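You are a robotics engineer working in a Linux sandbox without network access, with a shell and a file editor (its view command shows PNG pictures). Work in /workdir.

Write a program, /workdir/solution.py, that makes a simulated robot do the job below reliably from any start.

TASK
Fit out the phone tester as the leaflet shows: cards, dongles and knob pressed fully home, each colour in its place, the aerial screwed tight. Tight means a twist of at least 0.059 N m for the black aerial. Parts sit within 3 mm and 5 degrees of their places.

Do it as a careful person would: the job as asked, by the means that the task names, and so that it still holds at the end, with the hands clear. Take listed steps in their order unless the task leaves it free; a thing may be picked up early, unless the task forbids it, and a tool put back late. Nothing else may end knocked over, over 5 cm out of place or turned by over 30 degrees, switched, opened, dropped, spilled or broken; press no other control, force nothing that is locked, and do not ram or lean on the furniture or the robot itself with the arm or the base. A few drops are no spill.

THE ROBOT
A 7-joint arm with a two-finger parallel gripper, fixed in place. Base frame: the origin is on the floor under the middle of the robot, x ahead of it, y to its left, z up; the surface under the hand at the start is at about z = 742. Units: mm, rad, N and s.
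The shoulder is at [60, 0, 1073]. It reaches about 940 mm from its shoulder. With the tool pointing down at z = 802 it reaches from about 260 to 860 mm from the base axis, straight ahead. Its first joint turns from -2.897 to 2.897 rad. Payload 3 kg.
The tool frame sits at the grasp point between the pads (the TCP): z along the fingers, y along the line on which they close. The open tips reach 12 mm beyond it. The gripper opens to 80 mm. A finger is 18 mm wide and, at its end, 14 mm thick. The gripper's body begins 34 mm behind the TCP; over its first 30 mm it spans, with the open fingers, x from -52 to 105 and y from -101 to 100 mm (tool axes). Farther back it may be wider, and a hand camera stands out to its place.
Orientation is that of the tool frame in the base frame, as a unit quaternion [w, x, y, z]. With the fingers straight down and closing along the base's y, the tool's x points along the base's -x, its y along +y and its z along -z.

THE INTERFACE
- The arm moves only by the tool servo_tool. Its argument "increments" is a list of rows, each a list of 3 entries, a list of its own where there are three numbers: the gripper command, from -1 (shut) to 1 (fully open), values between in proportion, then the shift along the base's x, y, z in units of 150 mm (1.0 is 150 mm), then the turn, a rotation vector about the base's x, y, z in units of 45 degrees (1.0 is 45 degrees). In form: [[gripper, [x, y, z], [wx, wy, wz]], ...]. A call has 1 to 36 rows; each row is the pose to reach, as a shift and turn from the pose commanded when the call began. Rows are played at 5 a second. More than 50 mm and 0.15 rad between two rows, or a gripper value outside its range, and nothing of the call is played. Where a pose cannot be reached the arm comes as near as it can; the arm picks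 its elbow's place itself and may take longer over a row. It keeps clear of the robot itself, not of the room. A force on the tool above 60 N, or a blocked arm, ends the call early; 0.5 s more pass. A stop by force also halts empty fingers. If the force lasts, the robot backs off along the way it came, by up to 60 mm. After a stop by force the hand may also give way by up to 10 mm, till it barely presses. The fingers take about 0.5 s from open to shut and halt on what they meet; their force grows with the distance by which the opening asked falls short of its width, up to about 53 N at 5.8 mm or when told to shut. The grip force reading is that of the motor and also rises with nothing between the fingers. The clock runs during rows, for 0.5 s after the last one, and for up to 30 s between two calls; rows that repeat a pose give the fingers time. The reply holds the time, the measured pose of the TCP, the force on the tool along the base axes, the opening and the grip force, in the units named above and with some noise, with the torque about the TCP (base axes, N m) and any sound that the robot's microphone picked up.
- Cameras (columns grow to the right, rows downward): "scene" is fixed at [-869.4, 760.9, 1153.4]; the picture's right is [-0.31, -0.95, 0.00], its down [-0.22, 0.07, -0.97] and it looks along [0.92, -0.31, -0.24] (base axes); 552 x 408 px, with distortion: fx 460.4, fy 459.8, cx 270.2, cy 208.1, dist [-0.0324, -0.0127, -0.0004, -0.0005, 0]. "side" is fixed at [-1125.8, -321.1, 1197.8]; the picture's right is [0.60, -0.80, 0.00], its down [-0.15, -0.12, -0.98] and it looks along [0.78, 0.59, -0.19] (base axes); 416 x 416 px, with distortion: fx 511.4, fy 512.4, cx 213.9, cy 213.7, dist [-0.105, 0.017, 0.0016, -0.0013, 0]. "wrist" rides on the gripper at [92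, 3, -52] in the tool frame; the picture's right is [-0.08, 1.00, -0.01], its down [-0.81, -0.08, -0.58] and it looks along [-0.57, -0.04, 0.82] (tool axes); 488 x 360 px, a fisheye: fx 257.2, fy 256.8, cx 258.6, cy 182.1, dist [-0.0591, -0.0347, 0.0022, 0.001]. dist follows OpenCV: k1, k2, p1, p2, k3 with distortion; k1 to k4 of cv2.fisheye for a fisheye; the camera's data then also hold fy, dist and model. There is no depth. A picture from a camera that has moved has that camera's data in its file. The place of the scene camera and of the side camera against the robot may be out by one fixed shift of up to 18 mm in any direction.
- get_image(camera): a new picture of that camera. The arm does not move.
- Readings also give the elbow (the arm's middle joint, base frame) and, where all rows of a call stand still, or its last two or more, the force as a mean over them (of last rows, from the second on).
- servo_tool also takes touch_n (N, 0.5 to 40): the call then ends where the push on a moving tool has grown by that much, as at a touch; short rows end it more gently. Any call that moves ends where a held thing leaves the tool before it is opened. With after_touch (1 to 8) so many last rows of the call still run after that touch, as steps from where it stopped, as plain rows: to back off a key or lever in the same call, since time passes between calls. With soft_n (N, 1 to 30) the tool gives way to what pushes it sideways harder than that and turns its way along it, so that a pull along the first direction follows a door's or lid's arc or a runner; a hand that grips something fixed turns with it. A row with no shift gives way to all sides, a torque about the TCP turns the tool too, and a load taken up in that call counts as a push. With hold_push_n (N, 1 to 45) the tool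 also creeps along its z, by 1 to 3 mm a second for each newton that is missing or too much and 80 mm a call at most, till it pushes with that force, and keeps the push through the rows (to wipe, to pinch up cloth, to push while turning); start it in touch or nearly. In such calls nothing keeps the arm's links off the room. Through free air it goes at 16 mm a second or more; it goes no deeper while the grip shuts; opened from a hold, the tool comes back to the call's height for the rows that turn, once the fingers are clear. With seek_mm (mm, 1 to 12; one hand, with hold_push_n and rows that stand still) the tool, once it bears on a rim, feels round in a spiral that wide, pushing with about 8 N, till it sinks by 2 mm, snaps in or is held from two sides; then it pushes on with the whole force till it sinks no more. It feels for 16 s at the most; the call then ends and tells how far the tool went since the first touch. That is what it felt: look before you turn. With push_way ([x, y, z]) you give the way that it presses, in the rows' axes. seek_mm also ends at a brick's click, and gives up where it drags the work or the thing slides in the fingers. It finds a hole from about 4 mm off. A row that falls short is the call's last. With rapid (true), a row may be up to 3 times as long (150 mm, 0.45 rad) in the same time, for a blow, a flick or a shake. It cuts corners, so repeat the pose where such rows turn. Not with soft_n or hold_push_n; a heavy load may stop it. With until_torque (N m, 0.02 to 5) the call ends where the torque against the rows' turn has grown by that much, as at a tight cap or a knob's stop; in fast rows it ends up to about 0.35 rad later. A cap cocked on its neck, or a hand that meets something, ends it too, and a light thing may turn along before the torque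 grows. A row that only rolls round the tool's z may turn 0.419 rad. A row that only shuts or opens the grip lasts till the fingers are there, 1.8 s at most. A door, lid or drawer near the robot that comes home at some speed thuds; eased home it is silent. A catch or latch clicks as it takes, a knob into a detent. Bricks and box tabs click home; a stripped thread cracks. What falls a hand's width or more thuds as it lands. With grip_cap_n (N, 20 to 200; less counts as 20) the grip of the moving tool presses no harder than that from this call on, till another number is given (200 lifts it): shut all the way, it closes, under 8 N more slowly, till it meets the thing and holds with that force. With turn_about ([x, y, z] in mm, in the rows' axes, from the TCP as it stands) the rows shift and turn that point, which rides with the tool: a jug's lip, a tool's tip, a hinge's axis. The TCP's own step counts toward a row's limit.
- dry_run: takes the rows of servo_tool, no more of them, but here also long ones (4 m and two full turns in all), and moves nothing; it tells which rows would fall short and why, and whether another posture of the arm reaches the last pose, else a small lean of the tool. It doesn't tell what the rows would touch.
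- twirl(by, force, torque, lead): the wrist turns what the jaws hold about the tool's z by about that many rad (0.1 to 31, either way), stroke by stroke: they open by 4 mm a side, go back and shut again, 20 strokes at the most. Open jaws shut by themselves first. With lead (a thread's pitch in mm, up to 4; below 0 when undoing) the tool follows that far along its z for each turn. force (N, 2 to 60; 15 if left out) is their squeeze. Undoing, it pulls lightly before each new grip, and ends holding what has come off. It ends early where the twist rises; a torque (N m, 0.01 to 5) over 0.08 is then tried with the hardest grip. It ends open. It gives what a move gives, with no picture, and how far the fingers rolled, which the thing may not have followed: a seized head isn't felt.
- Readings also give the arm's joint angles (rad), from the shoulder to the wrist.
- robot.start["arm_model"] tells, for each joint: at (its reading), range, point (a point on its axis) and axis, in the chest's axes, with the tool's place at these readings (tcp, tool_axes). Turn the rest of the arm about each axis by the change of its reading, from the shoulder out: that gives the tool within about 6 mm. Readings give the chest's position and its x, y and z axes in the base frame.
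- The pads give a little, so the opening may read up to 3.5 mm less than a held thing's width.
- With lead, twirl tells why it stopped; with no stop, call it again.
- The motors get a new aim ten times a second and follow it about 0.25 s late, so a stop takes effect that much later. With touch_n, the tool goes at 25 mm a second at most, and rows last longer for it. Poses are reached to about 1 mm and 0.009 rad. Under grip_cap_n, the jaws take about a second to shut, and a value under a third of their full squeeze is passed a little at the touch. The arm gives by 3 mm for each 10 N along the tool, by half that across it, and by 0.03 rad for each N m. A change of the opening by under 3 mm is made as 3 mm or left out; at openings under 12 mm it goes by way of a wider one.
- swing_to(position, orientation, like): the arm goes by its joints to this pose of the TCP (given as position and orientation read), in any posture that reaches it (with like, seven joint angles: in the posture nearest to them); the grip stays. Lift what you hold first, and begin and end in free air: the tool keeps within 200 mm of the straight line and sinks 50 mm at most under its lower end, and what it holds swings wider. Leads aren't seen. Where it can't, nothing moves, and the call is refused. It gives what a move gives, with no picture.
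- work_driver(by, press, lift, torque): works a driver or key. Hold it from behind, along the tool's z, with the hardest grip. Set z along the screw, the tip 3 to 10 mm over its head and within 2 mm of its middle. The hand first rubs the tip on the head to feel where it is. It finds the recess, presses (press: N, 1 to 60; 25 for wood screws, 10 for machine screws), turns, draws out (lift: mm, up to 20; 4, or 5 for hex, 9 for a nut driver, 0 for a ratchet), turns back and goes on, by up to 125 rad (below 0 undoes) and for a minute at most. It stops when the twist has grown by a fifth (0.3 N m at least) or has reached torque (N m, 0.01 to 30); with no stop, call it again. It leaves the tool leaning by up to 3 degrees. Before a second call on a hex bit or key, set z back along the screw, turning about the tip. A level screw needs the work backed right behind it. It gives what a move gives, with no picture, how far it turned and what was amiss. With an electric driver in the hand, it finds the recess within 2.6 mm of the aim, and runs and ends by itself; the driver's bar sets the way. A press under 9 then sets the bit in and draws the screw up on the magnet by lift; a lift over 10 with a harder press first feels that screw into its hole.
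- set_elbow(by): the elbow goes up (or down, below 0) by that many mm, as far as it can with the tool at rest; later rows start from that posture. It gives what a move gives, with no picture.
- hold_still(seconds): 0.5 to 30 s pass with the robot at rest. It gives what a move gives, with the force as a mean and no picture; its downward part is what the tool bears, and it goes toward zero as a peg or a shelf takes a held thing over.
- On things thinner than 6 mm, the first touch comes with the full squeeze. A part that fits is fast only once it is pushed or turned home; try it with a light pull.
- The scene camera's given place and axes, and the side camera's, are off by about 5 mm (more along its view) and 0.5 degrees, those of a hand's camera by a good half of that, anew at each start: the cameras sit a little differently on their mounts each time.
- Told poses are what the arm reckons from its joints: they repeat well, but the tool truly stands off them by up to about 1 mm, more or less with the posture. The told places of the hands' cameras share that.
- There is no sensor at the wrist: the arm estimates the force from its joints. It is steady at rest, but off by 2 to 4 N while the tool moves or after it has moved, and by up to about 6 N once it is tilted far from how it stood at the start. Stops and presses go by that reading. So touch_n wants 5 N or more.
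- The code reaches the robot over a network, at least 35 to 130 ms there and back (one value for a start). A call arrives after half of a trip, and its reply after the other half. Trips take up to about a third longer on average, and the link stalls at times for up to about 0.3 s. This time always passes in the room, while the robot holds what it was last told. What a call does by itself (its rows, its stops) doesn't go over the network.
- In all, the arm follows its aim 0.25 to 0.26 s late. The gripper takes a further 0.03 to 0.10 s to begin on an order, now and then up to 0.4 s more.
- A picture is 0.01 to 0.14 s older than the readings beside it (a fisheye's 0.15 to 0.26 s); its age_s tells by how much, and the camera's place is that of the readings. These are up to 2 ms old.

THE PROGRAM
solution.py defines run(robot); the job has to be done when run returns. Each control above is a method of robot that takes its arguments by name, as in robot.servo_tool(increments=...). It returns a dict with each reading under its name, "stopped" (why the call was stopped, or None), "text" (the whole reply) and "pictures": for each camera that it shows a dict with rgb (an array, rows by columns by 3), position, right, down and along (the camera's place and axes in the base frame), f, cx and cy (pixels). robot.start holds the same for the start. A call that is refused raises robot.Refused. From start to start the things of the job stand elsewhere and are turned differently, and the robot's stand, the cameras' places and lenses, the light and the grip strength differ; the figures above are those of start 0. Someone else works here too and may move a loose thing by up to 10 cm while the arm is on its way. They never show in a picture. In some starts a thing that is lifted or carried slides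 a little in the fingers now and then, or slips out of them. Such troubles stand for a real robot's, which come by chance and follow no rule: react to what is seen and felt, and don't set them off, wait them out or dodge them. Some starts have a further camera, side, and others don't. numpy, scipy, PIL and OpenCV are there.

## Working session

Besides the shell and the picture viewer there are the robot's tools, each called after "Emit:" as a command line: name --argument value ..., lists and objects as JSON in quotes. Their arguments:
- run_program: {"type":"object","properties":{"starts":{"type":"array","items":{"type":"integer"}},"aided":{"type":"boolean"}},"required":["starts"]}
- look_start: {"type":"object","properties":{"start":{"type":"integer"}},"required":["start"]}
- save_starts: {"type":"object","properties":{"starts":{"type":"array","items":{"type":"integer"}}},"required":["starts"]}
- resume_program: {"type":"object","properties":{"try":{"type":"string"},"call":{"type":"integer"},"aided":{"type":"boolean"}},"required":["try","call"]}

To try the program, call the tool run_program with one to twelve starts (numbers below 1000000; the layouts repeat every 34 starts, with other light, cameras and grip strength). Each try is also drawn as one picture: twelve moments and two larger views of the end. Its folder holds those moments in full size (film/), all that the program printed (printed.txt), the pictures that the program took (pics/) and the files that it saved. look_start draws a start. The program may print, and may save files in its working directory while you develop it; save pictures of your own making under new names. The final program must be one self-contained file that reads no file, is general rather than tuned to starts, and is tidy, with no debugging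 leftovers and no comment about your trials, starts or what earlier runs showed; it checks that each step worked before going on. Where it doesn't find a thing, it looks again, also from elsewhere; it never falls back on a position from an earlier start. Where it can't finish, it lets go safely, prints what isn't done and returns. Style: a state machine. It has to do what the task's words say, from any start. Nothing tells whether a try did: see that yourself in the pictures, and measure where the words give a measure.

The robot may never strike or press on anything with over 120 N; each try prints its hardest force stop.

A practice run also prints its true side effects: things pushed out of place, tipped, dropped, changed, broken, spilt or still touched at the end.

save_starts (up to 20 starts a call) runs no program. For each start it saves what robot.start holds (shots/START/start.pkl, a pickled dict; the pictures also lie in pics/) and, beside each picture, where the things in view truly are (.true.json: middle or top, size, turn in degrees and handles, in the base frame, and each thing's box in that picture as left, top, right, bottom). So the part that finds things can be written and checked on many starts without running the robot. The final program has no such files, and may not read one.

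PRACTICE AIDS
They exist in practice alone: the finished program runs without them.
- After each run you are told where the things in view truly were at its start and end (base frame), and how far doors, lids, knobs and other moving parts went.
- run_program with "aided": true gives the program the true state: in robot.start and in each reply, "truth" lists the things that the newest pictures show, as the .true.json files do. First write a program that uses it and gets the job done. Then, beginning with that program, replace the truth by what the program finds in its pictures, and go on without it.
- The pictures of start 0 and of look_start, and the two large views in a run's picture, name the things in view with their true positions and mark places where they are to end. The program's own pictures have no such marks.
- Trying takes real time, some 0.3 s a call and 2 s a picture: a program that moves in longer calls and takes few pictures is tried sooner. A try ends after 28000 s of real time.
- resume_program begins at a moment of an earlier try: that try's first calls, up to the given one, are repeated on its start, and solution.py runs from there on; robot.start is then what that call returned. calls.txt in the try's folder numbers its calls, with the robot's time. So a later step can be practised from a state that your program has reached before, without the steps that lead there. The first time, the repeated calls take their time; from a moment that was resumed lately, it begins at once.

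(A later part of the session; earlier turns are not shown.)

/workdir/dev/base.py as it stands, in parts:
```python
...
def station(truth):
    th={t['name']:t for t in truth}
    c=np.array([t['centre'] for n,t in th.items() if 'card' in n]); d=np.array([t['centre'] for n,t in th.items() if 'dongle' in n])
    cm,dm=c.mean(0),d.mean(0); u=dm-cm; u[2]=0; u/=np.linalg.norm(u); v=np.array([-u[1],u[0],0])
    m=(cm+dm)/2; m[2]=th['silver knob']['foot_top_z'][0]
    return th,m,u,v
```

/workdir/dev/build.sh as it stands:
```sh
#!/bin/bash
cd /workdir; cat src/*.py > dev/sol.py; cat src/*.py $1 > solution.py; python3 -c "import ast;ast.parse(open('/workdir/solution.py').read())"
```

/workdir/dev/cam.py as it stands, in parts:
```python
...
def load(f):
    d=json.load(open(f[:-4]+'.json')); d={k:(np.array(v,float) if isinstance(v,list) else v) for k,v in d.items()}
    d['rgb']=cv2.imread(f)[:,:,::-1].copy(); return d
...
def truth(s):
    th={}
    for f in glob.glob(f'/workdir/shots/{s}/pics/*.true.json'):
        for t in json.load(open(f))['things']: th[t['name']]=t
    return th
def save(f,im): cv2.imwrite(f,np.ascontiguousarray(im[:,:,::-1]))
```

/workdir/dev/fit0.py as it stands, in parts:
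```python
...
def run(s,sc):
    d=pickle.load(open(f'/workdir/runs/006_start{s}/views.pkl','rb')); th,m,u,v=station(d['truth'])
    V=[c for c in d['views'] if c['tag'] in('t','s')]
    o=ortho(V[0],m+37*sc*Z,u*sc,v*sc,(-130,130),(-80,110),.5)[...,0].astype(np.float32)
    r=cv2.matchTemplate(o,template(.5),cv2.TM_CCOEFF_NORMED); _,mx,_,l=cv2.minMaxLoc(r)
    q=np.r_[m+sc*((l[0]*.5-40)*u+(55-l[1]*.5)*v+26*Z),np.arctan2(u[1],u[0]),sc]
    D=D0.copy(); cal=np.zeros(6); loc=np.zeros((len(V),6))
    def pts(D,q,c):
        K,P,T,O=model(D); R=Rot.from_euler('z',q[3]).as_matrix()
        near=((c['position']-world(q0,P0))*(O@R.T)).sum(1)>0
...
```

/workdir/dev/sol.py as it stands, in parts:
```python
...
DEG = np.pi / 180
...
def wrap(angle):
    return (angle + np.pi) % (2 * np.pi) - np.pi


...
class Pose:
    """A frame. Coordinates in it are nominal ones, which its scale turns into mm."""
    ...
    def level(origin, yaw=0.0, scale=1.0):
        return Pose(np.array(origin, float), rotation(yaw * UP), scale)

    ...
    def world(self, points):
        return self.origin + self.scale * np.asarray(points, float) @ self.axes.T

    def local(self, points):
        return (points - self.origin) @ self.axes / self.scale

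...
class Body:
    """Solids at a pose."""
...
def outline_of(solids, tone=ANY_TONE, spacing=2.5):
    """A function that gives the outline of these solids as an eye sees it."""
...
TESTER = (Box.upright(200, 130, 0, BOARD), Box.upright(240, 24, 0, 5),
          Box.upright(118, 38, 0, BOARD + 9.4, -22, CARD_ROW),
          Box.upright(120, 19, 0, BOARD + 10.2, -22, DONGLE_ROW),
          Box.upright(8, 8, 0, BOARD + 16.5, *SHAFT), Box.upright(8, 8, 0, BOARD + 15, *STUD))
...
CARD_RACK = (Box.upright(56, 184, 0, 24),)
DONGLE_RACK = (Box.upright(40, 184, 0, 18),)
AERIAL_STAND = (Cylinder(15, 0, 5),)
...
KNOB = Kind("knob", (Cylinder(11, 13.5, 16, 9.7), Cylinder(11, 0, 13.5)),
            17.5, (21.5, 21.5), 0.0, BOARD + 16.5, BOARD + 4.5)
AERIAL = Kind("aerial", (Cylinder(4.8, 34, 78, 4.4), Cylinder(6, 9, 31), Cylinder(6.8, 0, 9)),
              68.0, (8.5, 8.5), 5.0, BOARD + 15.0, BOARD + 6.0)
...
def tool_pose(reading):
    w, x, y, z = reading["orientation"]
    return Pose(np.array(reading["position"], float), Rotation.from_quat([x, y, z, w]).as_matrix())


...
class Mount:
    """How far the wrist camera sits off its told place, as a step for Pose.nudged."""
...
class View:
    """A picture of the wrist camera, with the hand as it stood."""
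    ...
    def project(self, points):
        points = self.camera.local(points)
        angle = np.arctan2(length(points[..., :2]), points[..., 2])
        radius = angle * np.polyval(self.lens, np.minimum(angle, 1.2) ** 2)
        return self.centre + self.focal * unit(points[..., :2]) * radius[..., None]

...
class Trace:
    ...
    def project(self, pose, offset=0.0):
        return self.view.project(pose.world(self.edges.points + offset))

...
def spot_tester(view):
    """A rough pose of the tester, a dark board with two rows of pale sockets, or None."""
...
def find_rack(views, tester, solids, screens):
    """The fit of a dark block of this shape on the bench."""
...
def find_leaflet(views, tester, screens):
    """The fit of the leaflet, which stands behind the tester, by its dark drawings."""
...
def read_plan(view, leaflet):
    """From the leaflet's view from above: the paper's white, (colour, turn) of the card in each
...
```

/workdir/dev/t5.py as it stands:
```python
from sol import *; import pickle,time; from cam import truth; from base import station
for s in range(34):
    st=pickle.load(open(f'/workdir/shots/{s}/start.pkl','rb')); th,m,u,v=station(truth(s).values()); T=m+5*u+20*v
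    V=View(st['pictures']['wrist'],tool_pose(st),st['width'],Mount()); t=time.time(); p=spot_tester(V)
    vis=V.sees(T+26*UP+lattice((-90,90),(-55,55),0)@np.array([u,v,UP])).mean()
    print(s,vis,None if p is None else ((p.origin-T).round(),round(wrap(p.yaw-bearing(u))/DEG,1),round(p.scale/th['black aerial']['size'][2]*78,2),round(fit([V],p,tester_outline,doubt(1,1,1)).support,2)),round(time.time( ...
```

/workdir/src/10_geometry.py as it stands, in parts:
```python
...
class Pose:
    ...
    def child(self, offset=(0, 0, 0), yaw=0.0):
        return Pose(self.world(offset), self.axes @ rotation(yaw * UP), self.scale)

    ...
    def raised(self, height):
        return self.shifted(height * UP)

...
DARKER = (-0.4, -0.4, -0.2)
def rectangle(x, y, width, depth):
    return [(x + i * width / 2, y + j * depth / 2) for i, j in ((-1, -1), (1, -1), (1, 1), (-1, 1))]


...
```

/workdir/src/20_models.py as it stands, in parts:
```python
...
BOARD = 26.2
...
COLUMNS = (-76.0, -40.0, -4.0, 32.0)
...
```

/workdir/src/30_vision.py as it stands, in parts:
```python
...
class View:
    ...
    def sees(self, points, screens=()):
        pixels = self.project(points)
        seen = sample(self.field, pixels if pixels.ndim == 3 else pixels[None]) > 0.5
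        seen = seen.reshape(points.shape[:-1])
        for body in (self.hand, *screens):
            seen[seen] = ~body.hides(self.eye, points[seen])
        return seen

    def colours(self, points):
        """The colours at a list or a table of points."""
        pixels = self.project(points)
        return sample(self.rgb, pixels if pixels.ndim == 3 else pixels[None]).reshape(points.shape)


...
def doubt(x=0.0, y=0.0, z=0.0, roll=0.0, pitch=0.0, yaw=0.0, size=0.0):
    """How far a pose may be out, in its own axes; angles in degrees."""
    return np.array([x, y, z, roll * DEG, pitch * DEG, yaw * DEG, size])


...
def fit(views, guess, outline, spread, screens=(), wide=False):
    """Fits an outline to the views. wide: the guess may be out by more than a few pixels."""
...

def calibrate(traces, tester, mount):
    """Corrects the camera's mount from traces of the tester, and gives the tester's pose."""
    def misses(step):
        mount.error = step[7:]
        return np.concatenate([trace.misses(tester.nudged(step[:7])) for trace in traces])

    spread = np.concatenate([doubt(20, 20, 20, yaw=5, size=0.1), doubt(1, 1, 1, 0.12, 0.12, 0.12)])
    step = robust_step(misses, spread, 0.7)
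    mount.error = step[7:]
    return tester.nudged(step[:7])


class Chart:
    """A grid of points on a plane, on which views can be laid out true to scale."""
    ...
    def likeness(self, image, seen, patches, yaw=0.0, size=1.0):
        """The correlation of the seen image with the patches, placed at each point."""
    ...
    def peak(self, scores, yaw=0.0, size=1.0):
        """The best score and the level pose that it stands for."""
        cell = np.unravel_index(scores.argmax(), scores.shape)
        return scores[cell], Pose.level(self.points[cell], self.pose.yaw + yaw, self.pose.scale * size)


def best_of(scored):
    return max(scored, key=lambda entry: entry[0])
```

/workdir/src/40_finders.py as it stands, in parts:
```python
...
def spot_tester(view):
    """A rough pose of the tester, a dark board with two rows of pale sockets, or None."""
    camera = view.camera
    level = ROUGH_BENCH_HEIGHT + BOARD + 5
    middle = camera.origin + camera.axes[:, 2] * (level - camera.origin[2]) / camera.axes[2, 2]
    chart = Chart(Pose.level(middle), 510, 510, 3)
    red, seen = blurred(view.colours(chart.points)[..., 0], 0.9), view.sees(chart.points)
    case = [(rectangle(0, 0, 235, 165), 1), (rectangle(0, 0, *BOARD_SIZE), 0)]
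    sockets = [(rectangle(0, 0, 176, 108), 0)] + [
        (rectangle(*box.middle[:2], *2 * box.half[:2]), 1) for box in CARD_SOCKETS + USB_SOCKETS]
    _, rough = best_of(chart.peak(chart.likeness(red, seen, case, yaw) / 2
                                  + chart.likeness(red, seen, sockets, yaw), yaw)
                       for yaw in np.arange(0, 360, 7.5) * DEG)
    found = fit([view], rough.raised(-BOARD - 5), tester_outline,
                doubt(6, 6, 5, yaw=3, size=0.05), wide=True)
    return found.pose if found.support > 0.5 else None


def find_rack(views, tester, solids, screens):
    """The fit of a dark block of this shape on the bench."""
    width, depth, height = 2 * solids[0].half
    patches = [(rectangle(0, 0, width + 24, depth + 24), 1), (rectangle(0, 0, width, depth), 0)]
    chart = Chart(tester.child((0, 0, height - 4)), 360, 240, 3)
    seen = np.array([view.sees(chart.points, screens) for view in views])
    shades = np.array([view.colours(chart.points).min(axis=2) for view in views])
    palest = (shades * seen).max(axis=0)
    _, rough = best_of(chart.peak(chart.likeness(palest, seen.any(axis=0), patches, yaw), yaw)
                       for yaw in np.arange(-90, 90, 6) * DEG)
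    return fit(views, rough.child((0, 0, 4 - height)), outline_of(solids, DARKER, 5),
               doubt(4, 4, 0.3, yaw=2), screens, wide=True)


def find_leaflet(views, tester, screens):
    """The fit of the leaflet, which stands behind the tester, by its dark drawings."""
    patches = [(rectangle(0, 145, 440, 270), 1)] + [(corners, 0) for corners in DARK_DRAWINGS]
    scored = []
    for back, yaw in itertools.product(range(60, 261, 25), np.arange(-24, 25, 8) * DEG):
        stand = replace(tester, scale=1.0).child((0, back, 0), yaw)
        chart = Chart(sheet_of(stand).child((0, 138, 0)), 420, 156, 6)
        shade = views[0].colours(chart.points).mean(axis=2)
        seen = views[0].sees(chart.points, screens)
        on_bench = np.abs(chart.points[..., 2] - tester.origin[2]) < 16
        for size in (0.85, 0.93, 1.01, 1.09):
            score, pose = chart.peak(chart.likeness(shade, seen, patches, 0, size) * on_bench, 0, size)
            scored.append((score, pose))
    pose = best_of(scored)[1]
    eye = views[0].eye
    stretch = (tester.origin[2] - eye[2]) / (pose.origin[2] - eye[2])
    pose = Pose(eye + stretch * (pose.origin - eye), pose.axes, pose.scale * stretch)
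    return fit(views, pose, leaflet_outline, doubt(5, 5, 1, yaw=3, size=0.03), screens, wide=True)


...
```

View /workdir/v/a.png

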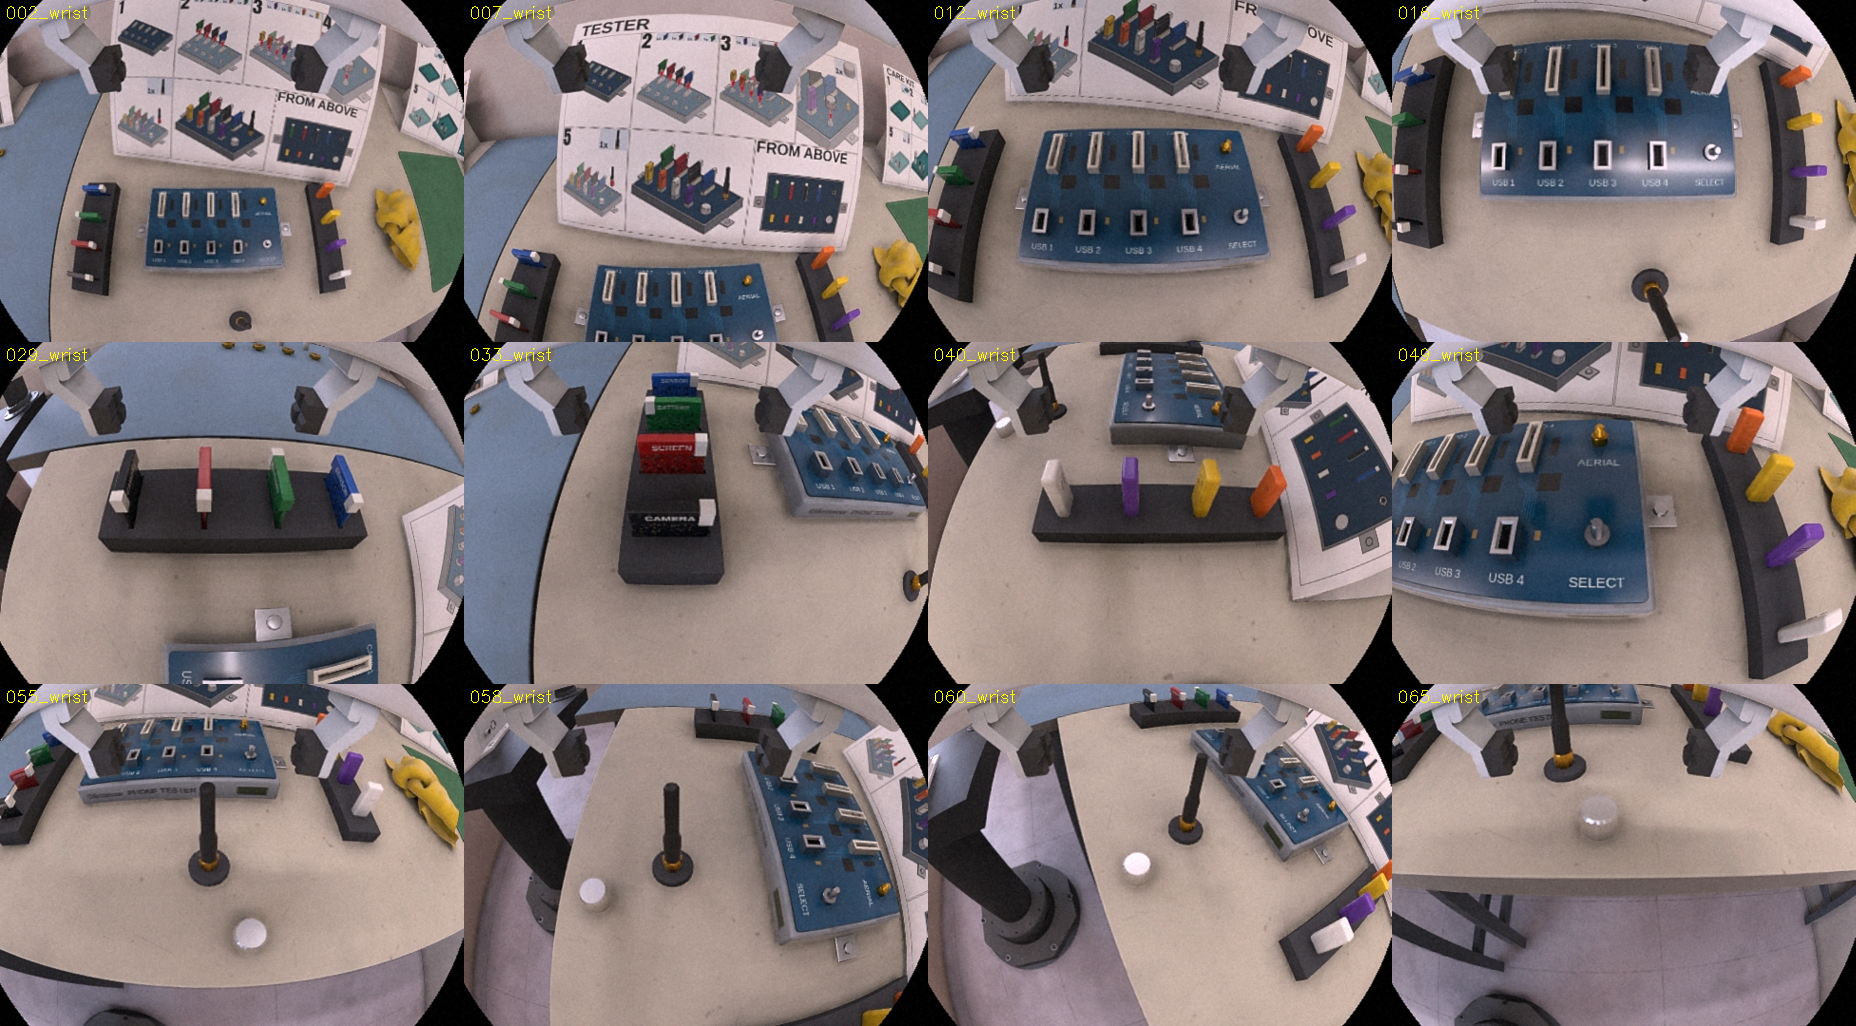

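```bash
cd /workdir && python3 - <<'E'
import re
p='src/40_finders.py'; s=open(p).read()
s=s.replace('''    found = fit([view], rough.raised(-BOARD - 5), tester_outline,
                doubt(6, 6, 5, yaw=3, size=0.05), wide=True)
    return found.pose if found.support > 0.5 else None
''','''    found = best_fit(fit([view], rough.child((shift, 0, -BOARD - 5)), tester_outline,
                         doubt(6, 6, 5, yaw=3, size=0.05), wide=True)
                     for shift in (COLUMNS[1] - COLUMNS[0]) * np.array([-1, 0, 1]))
    return found.pose if found.support > 0.8 else None
''')
open(p,'w').write(s)
p='src/30_vision.py'; s=open(p).read()
s=s.replace('''def calibrate(''','''def best_fit(fits):
    return max(fits, key=lambda found: found.support)


def calibrate(''')
open(p,'w').write(s)
E
dev/build.sh; cd dev; python3 t5.py; python3 - <<'E'
import pickle,numpy as np
from cam import truth; from base import station
for s in (0,1,7,34):
    st=pickle.load(open(f'/workdir/shots/{s}/start.pkl','rb')); print(st['chest position'], st['arm_model'] if s==0 else st['arm_model']['joints'][1] if 'joints' in st['arm_model'] else '')
o=[]
for s in range(34):
    st=pickle.load(open(f'/workdir/shots/{s}/start.pkl','rb')); th,m,u,v=station(truth(s).values())
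    o.append(tuple((np.array([u,v,[0,0,1]])@(st['position']-m)).round().astype(int).tolist()))
print(o)
E
```

```text
0 0.32 None 4.0
1 1.0 (array([  1., -15.,   7.]), -0.3, np.float64(0.98), np.float64(0.98)) 4.0
2 1.0 (array([-12.,   0.,   2.]), -0.4, np.float64(0.98), np.float64(0.83)) 3.9
3 0.92 (array([-9., -2.,  2.]), -0.0, np.float64(0.98), np.float64(0.98)) 4.0
4 1.0 (array([-3., -1.,  2.]), 0.0, np.float64(1.0), np.float64(0.98)) 3.8
5 0.64 None 4.0
6 1.0 (array([ 4.,  2., -3.]), 0.1, np.float64(1.0), np.float64(1.0)) 4.0
7 0.76 (array([ 5., -0., -6.]), -0.2, np.float64(1.01), np.float64(0.96)) 4.1
8 1.0 (array([-7., -2.,  3.]), -0.3, np.float64(0.99), np.float64(0.98)) 4.0
9 1.0 (array([ 3., -0., -4.]), -0.2, np.float64(1.02), np.float64(1.0)) 4.0
10 1.0 (array([ 0., -1., -2.]), -0.4, np.float64(1.0), np.float64(0.97)) 3.9
11 1.0 (array([-6., -1.,  5.]), -0.3, np.float64(0.99), np.float64(0.94)) 3.8
12 1.0 (array([-14.,   2.,   8.]), -0.3, np.float64(0.98), np.float64(0.92)) 3.9
13 1.0 (array([-2., -1., -0.]), -0.4, np.float64(1.0), np.float64(1.0)) 3.9
14 1.0 (array([-3.,  3.,  0.]), 0.0, np.float64(1.0), np.float64(0.97)) 3.8
15 1.0 (array([-2., -7., 10.]), -0.4, np.float64(0.96), np.float64(1.0)) 3.9
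16 1.0 (array([-6., -3.,  5.]), -0.8, np.float64(0.99), np.float64(1.0)) 3.9
17 0.32 None 4.0
18 0.2 None 3.9
19 1.0 (array([-0.,  2., -7.]), -0.2, np.float64(1.01), np.float64(1.0)) 3.8
20 1.0 (array([-1., -2.,  3.]), -0.7, np.float64(1.0), np.float64(0.98)) 3.7
21 0.44 None 3.8
22 0.76 (array([-3., -1.,  5.]), 0.2, np.float64(1.01), np.float64(0.87)) 3.9
23 1.0 (array([-18.,  -4.,   7.]), -0.3, np.float64(0.96), np.float64(1.0)) 3.9
24 0.76 (array([ 2.,  2., -2.]), -0.0, np.float64(1.01), np.float64(0.93)) 3.9
25 1.0 (array([-2.,  0., -3.]), -0.6, np.float64(1.0), np.float64(0.97)) 3.8
26 1.0 (array([-1., -2., -3.]), -0.2, np.float64(1.0), np.float64(0.97)) 3.9
27 1.0 (array([ 2.,  2., -1.]), -0.5, np.float64(1.0), np.float64(1.0)) 3.9
28 1.0 (array([-2.,  1., -4.]), -0.5, np.float64(1.0), np.float64(1.0)) 3.7
29 0.36 None 3.5
30 1.0 (array([-4., -2.,  2.]), -0.5, np.float64(0.98), np.float64(0.95)) 3.7
31 1.0 (array([-2., -7.,  3.]), -0.5, np.float64(0.99), np.float64(0.92)) 3.8
32 1.0 (array([-11.,  -5.,   7.]), -0.5, np.float64(0.97), np.float64(1.0)) 3.8
33 1.0 (array([-5.,  2.,  3.]), -0.1, np.float64(1.0), np.float64(0.95)) 3.7
[0.1, 0.2, 1072.9] {'at': [1.98566, 0.01187, 0.02129, 2.25043, -0.00017, 0.87877, 2.00748], 'range': [[-2.86234, 2.86234], [-1.72788, 1.72788], [-2.86234, 2.86234], [0.10472, 3.03687], [-2.86234, 2.86234], [-0.57596, 3.12414], [-3.64774, 2.07694]], 'point': [[60.0, 0.0, 0.0], [60.0, 0.0, 0.0], [58.5, 3.5, 316.0], [23.6, 78.2, 315.0], [-123.6, 394.0, 133.6], [-123.6, 394.0, 133.6], [-160.8, 473.8, 26.7]], 'axis': [[0.0, 0.0, 1.0], [-0.9151, -0.4031, 0.0], [-0.0048, 0.0109, 0.9999], [-0.9064, -0.4225, 0.0003], [-0.3256, 0.698, -0.6378], [-0.9063, -0.4226, 0.0001], [-0.0003, 0.0004, -1.0]], 'slides': [False, False, False, False, False, False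, False], 'tcp': [-160.9, 473.8, -73.3], 'tool_axes': [[-1.0, 0.0004, 0.0003], [0.0004, 1.0, 0.0004], [-0.0003, 0.0004, -1.0]]}
[0.2, 0.0, 1073.0] 
[-0.0, 0.0, 1072.9] 
[-0.1, 0.2, 1072.8] 
[(-380, -151, 258), (57, -433, 352), (-484, -184, 256), (-249, -125, 302), (-129, -267, 349), (188, -349, 257), (-204, -267, 320), (-401, -166, 329), (-175, -91, 271), (-183, -103, 256), (-49, -220, 273), (-86, -116, 294), (-312, -167, 320), (-26, -116, 273), (-184, -171, 313), (0, -204, 262), (-11, -159, 310), (176, -375, 302), (-449, -196, 299), (-126, -95, 301), (-286, -83, 291), (93, -380, 286), (-361, -246, 269), (-197, -163, 269), (-412, -119, 354), (-299, -65, 250), (-226, -19, 256), (23, -237, 261), (-5, -245, 322), (-339, -232, 252), (-124, -204, 357), (-85, -376, 360), (-126, -82, 333), (-8, -333, 256)]
```

```bash
cd /workdir/dev && cat > util.py <<'E'
from sol import *
import pickle,time,sys
from cam import save
def draw(V,items,centre=None,half=60,z=4):
    """items: (pose, outline) pairs; crop round centre (world)"""
    im=cv2.resize(V.rgb.astype(np.uint8),None,fx=z,fy=z,interpolation=cv2.INTER_CUBIC)
    for k,(pose,ol) in enumerate(items):
        e=ol(pose.local(V.eye)); px=V.project(pose.world(e.points))
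        for p in px: cv2.circle(im,tuple(np.round((p+.5)*z-.5).astype(int).tolist()),0 if z<3 else 1,[(0,255,0),(255,0,255),(255,255,0)][k%3],-1)
    if centre is not None:
        c=np.round(V.project(centre)*z).astype(int); h=int(half*z); c=np.clip(c,0,[im.shape[1],im.shape[0]])
        im=np.pad(im,((h,h),(h,h),(0,0)))[c[1]:c[1]+2*h,c[0]:c[0]+2*h]
    return np.ascontiguousarray(im[::-1,::-1])
def label(im,t): cv2.putText(im,str(t),(3,14),0,0.5,(255,255,0),1); return im
def sheet(f,ims,cols):
    ims=list(ims)
    while len(ims)%cols: ims.append(ims[0]*0)
    save(f,np.vstack([np.hstack(ims[i:i+cols]) for i in range(0,len(ims),cols)]))
def old(s):
    d=pickle.load(open(f'/workdir/runs/006_start{s}/views.pkl','rb')); m=Mount()
    Vs=[View(v,tool_pose({'position':v['tcp'],'orientation':v['q']}),80,m) for v in d['views']]
    T=spot_tester(Vs[0]); use=Vs[:2]+Vs[4:11]
    for k in range(2):
        tr=[t for V in use for t in fit([V],T,tester_outline,doubt(5,5,5,yaw=1) if k==0 else doubt(1,1,1),wide=k==0).traces]
        T=calibrate(tr,T,m)
    return Vs,T,{t['name']:t for t in d['truth']}
np.set_printoptions(precision=2,suppress=True,linewidth=170)
E
cat > t6.py <<'E'
from util import *
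ims=[]
for s in (20,22,3,8):
    Vs,T,th=old(s); print(s,T.origin,round(T.scale,3),Vs[0].mount.error*[1,1,1,57,57,57,1],pickle.load(open(f'cal{s}.pkl','rb'))[1][:3])
    for r in (CARD_RACK,DONGLE_RACK):
        f=find_rack(Vs[:2],T,r,[Body(T,TESTER)]); print('  rack',T.local(f.pose.origin)*T.scale,round(wrap(f.pose.yaw-T.yaw)/DEG,1),round(f.support,2))
    f=find_leaflet(Vs[:1],T,[]); print('  leaf',T.local(f.pose.origin)*T.scale,round(wrap(f.pose.yaw-T.yaw)/DEG,1),round(f.pose.scale,3),round(f.support,2))
    print('  ',read_plan(Vs[3],f.pose))
    if s in (20,3):
      for n,k,ix in (('black aerial',AERIAL,(21,22)),('silver knob',KNOB,(23,24))):
        c=np.array(th[n]['centre']); c[2]=T.origin[2]+k.rest*T.scale
        f=fit([Vs[i] for i in ix],Pose.level(c,0,T.scale),outline_of(k.solids),doubt(1,1)); print('  ',n,f.pose.origin-c,f.support)
        ims+=[draw(Vs[i],[(f.pose,outline_of(k.solids))]+([(f.pose.child((0,0,-5)),outline_of(AERIAL_STAND))] if k is AERIAL else []),f.pose.world((0,0,k.top/2)),*((65,3.7) if k is AERIAL else (30,8))) for i in ix]
sheet('../v/a.png',ims,4)
E
python3 t6.py
```

```text
20 [273.17 594.2  737.87] 1.006 [-2.7  -2.99 -0.59 -0.18  0.33 -0.35  0.  ] [-2.64 -2.56 -0.34]
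  rack [167.67 -19.51  -0.22] -0.0 0.51
  rack [180.65 -19.44  -0.08] -0.2 0.9
  leaf [ 29.78 105.12  -0.03] -9.3 1.004 0.89
   (array([171.7 , 154.73, 159.56], dtype=float32), [('green', 1.5707963267948966), ('red', 1.5707963267948966), ('black', 1.5707963267948966), ('blue', 1.5707963267948966)], ['yellow', 'orange', 'white', 'purple'])
   black aerial [-0.13  0.05  0.  ] 0.567741935483871
   silver knob [ 0.05 -0.64  0.  ] 0.8524590163934426
22 [471.67 578.77 734.43] 1.081 [-2.65 -0.29 -0.19  0.21  0.24  0.    0.  ] [-2.25 -0.26 -0.32]
  rack [178.9  -18.34  -0.05] -7.7 0.24
  rack [180.9  -19.53  -0.13] -0.1 0.76
  leaf [-39.27 163.1    0.01] 0.7 0.885 0.93
   (array([191.08, 182.69, 162.78], dtype=float32), [('green', 1.5707963267948966), ('red', 1.5707963267948966), ('black', 1.5707963267948966), ('blue', 1.5707963267948966)], ['yellow', 'purple', 'white', 'orange'])Traceback (most recent call last):
  File "/workdir/dev/t6.py", line 4, in <module>
    Vs,T,th=old(s); print(s,T.origin,round(T.scale,3),Vs[0].mount.error*[1,1,1,57,57,57,1],pickle.load(open(f'cal{s}.pkl','rb'))[1][:3])
            ~~~^^^
  File "/workdir/dev/util.py", line 24, in old
    tr=[t for V in use for t in fit([V],T,tester_outline,doubt(5,5,5,yaw=1) if k==0 else doubt(1,1,1),wide=k==0).traces]
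                                ~~~^^^^^^^^^^^^^^^^^^^^^^^^^^^^^^^^^^^^^^^^^^^^^^^^^^^^^^^^^^^^^^^^^^^^^^^^^^^^^
  File "/workdir/dev/sol.py", line 532, in fit
    pose = guess.nudged(search(views, guess, outline, spread, screens)) if wide else guess
           ^^^^^^^^^^^^
AttributeError: 'NoneType' object has no attribute 'nudged'
```

View /workdir/v/a.png

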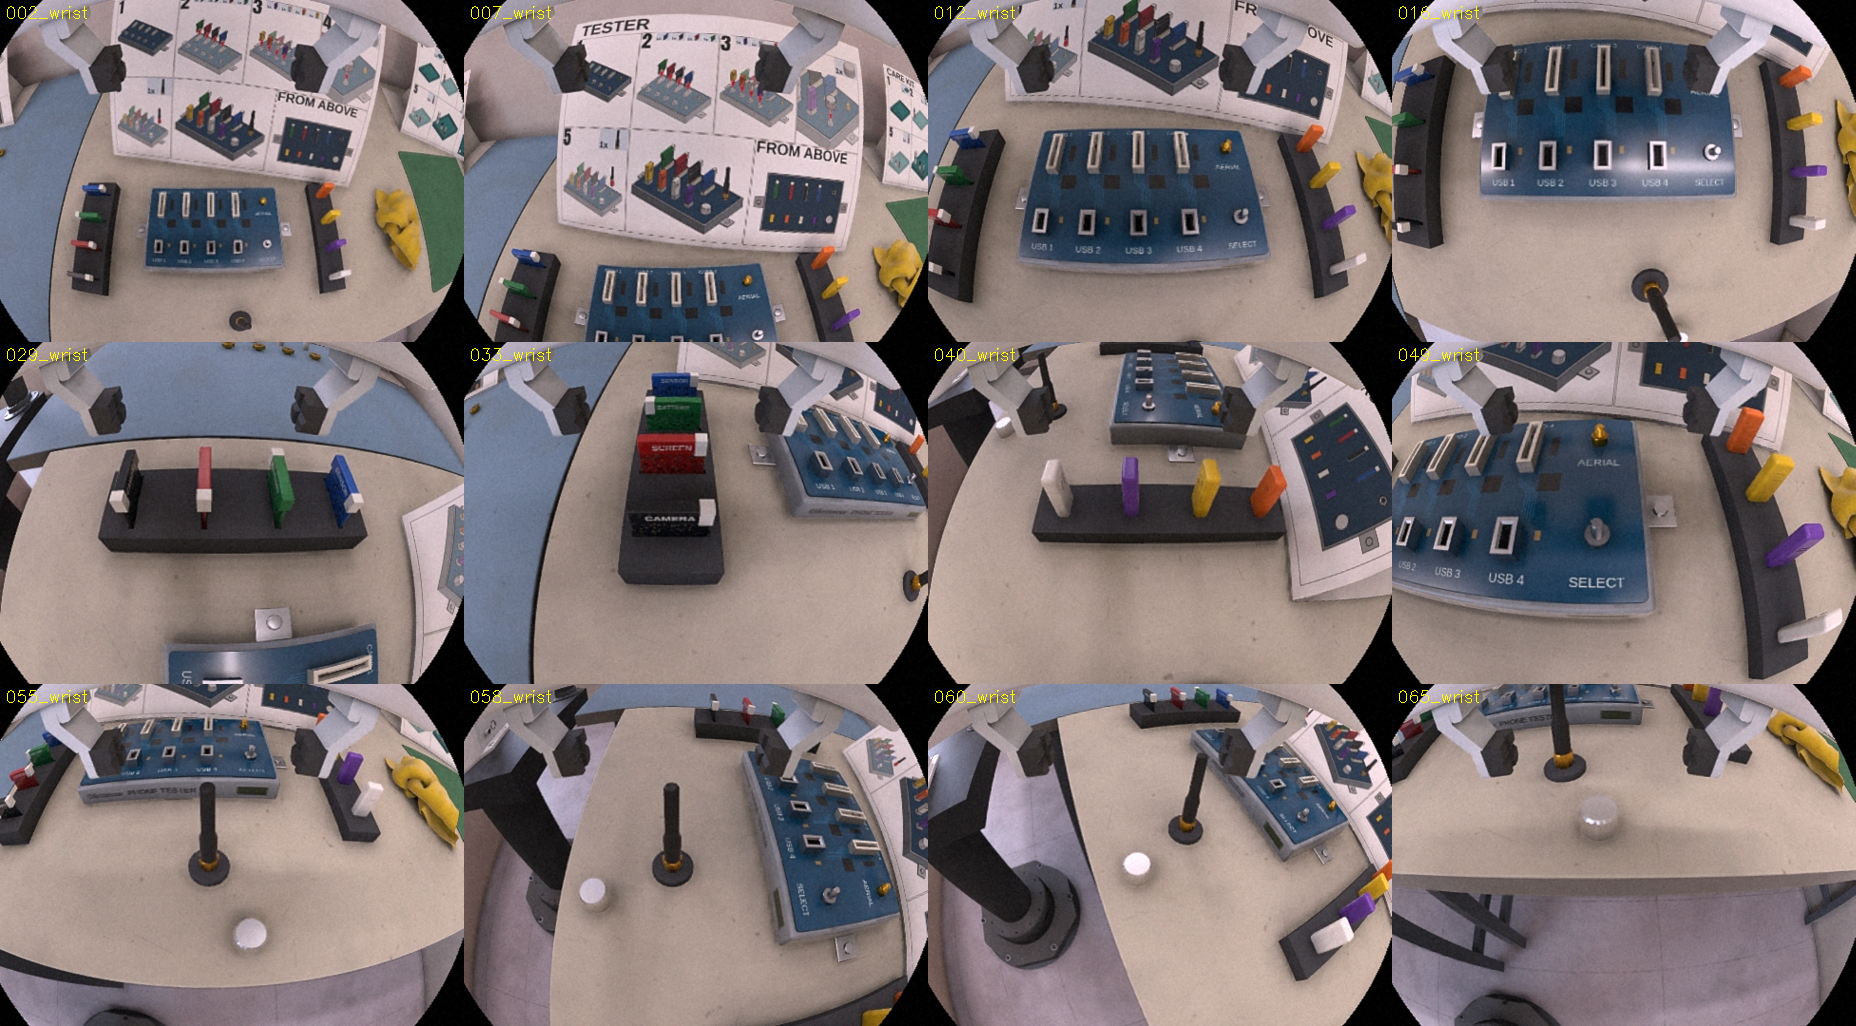

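```bash
cd /workdir/dev && cat > t7.py <<'E'
from util import *
import sol
d=pickle.load(open(f'/workdir/runs/006_start3/views.pkl','rb')); m=Mount()
V=[View(v,tool_pose({'position':v['tcp'],'orientation':v['q']}),80,m) for v in d['views'][:1]][0]
bf=sol.best_fit; got=[]
def spy(fs):
    fs=list(fs); got.extend(fs); print([(f.pose.origin,f.pose.yaw,f.pose.scale,f.support) for f in fs]); return bf(fs)
sol.best_fit=spy
spot_tester(V)
a=draw(V,[(bf(got).pose,tester_outline)],z=1.5)
d=pickle.load(open(f'/workdir/runs/006_start22/views.pkl','rb'))
V=[View(v,tool_pose({'position':v['tcp'],'orientation':v['q']}),80,m) for v in d['views'][3:4]][0]
sheet('../v/a.png',[a,draw(V,[],z=1.5)],2)
E
python3 t7.py
```

```text
[(array([323.88, 581.74, 744.47]), -3.1090256871673083, np.float64(0.9496748239645909), np.float64(0.2701612903225806)), (array([290.88, 581.03, 742.42]), -3.1115243924097693, np.float64(0.9497239676237174), np.float64(0.29435483870967744)), (array([257.53, 578.68, 740.18]), -3.113869951706269, np.float64(0.9225930564071111), np.float64(0.4798387096774194))]
```

View /workdir/v/a.png

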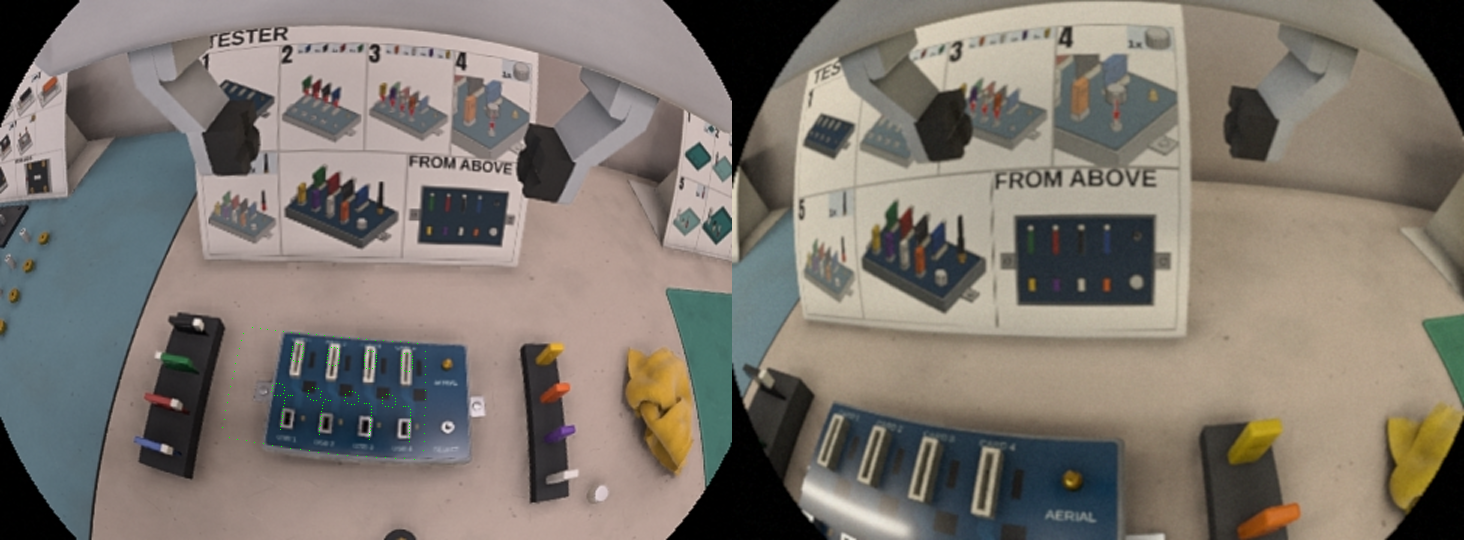

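```bash
cd /workdir && python3 - <<'E'
p='src/40_finders.py'; s=open(p).read()
a=s.index('    _, rough = best_of(chart.peak(chart.likeness(red'); b=s.index('def find_leaflet')
s=s[:a]+'''    _, rough = best_of(chart.peak(chart.likeness(red, seen, case, yaw) / 2
                                  + chart.likeness(red, seen, sockets, yaw), yaw)
                       for yaw in np.arange(0, 360, 7.5) * DEG)
    pitch = COLUMNS[1] - COLUMNS[0]
    found = best_fit(fit([view], rough.child((shift, 0, -BOARD - 5), turn), tester_outline,
                         doubt(7, 6, 5, yaw=3, size=0.05), wide=True)
                     for shift in (-pitch, 0, pitch) for turn in (0, np.pi))
    return found.pose if found.support > 0.8 else None


def find_rack(views, tester, solids, screens):
    """The fit of a dark block of this shape on the bench, on either side of the tester."""
    width, depth, height = 2 * solids[0].half
    patches = [(rectangle(0, 0, width + 24, depth + 24), 1), (rectangle(0, 0, width, depth), 0)]
    fits = []
    for side in (-1, 1):
        chart = Chart(tester.child((240 * side, 0, height - 4)), 170, 240, 3)
        seen = np.array([view.sees(chart.points, screens) for view in views])
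        shades = np.array([view.colours(chart.points).min(axis=2) for view in views])
        palest = (shades * seen).max(axis=0)
        _, rough = best_of(chart.peak(chart.likeness(palest, seen.any(axis=0), patches, yaw), yaw)
                           for yaw in np.arange(-90, 90, 6) * DEG)
        fits.append(fit(views, rough.child((0, 0, 4 - height)), outline_of(solids, DARKER, 5),
                        doubt(4, 4, 0.3, yaw=2), screens, wide=True))
    return best_fit(fits)


'''+s[b:]
open(p,'w').write(s)
E
dev/build.sh; cd dev; rm ../v/a.png; python3 t6.py
```

```text
20 [273.17 594.2  737.87] 1.006 [-2.7  -2.99 -0.59 -0.18  0.33 -0.35  0.  ] [-2.64 -2.56 -0.34]
  rack [-190.47  -20.01   -0.2 ] 0.1 0.97
  rack [180.54 -19.44  -0.04] -0.3 0.92
  leaf [ 29.73 104.9    0.32] -9.3 1.003 0.89
   (array([171.7 , 154.64, 159.56], dtype=float32), [('green', 1.5707963267948966), ('red', 1.5707963267948966), ('black', 1.5707963267948966), ('blue', 1.5707963267948966)], ['yellow', 'orange', 'white', 'purple'])
   black aerial [-0.1   0.06  0.  ] 0.5741935483870968
   silver knob [ 0.05 -0.64  0.  ] 0.8524590163934426
22 [471.67 578.77 734.43] 1.081 [-2.65 -0.29 -0.19  0.21  0.24  0.    0.  ] [-2.25 -0.26 -0.32]
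  rack [-190.1   -19.87   -0.12] 0.1 0.95
  rack [180.93 -19.54  -0.2 ] -0.2 0.76
  leaf [-39.38 163.12   0.02] 0.6 0.885 0.93
   (array([191.12, 182.75, 162.78], dtype=float32), [('green', 1.5707963267948966), ('red', 1.5707963267948966), ('black', 1.5707963267948966), ('blue', 1.5707963267948966)], ['yellow', 'purple', 'white', 'orange'])
3 [298.74 582.31 736.93] 0.937 [-2.56  1.71 -3.85 -0.2   0.16  0.27  0.  ] [-2.59  1.72 -4.08]
  rack [-189.96  -19.83   -0.06] -0.0 0.96
  rack [180.17 -19.79  -0.21] -0.2 0.95
  leaf [-22.01 164.97   0.14] 4.2 0.881 0.92
   (array([192.8 , 177.  , 171.98], dtype=float32), [('green', 1.5707963267948966), ('red', 1.5707963267948966), ('black', 1.5707963267948966), ('blue', 1.5707963267948966)], ['yellow', 'purple', 'white', 'orange'])
   black aerial [-0.07  0.29  0.  ] 0.654320987654321
   silver knob [0.27 0.15 0.  ] 0.6935483870967742
8 [270.08 665.25 739.34] 1.032 [-1.65  1.45  1.97 -0.39  0.19 -0.04  0.  ] [-1.73  1.84  2.36]
  rack [-190.94  -19.84   -0.24] 0.1 0.96
  rack [180.54 -19.44  -0.33] -0.3 0.88
  leaf [ -1.45 113.93   0.07] 0.3 0.986 0.92
   (array([202.84, 192.69, 173.69], dtype=float32), [('green', 1.5707963267948966), ('red', 1.5707963267948966), ('black', 1.5707963267948966), ('blue', 1.5707963267948966)], ['yellow', 'orange', 'white', 'purple'])
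```

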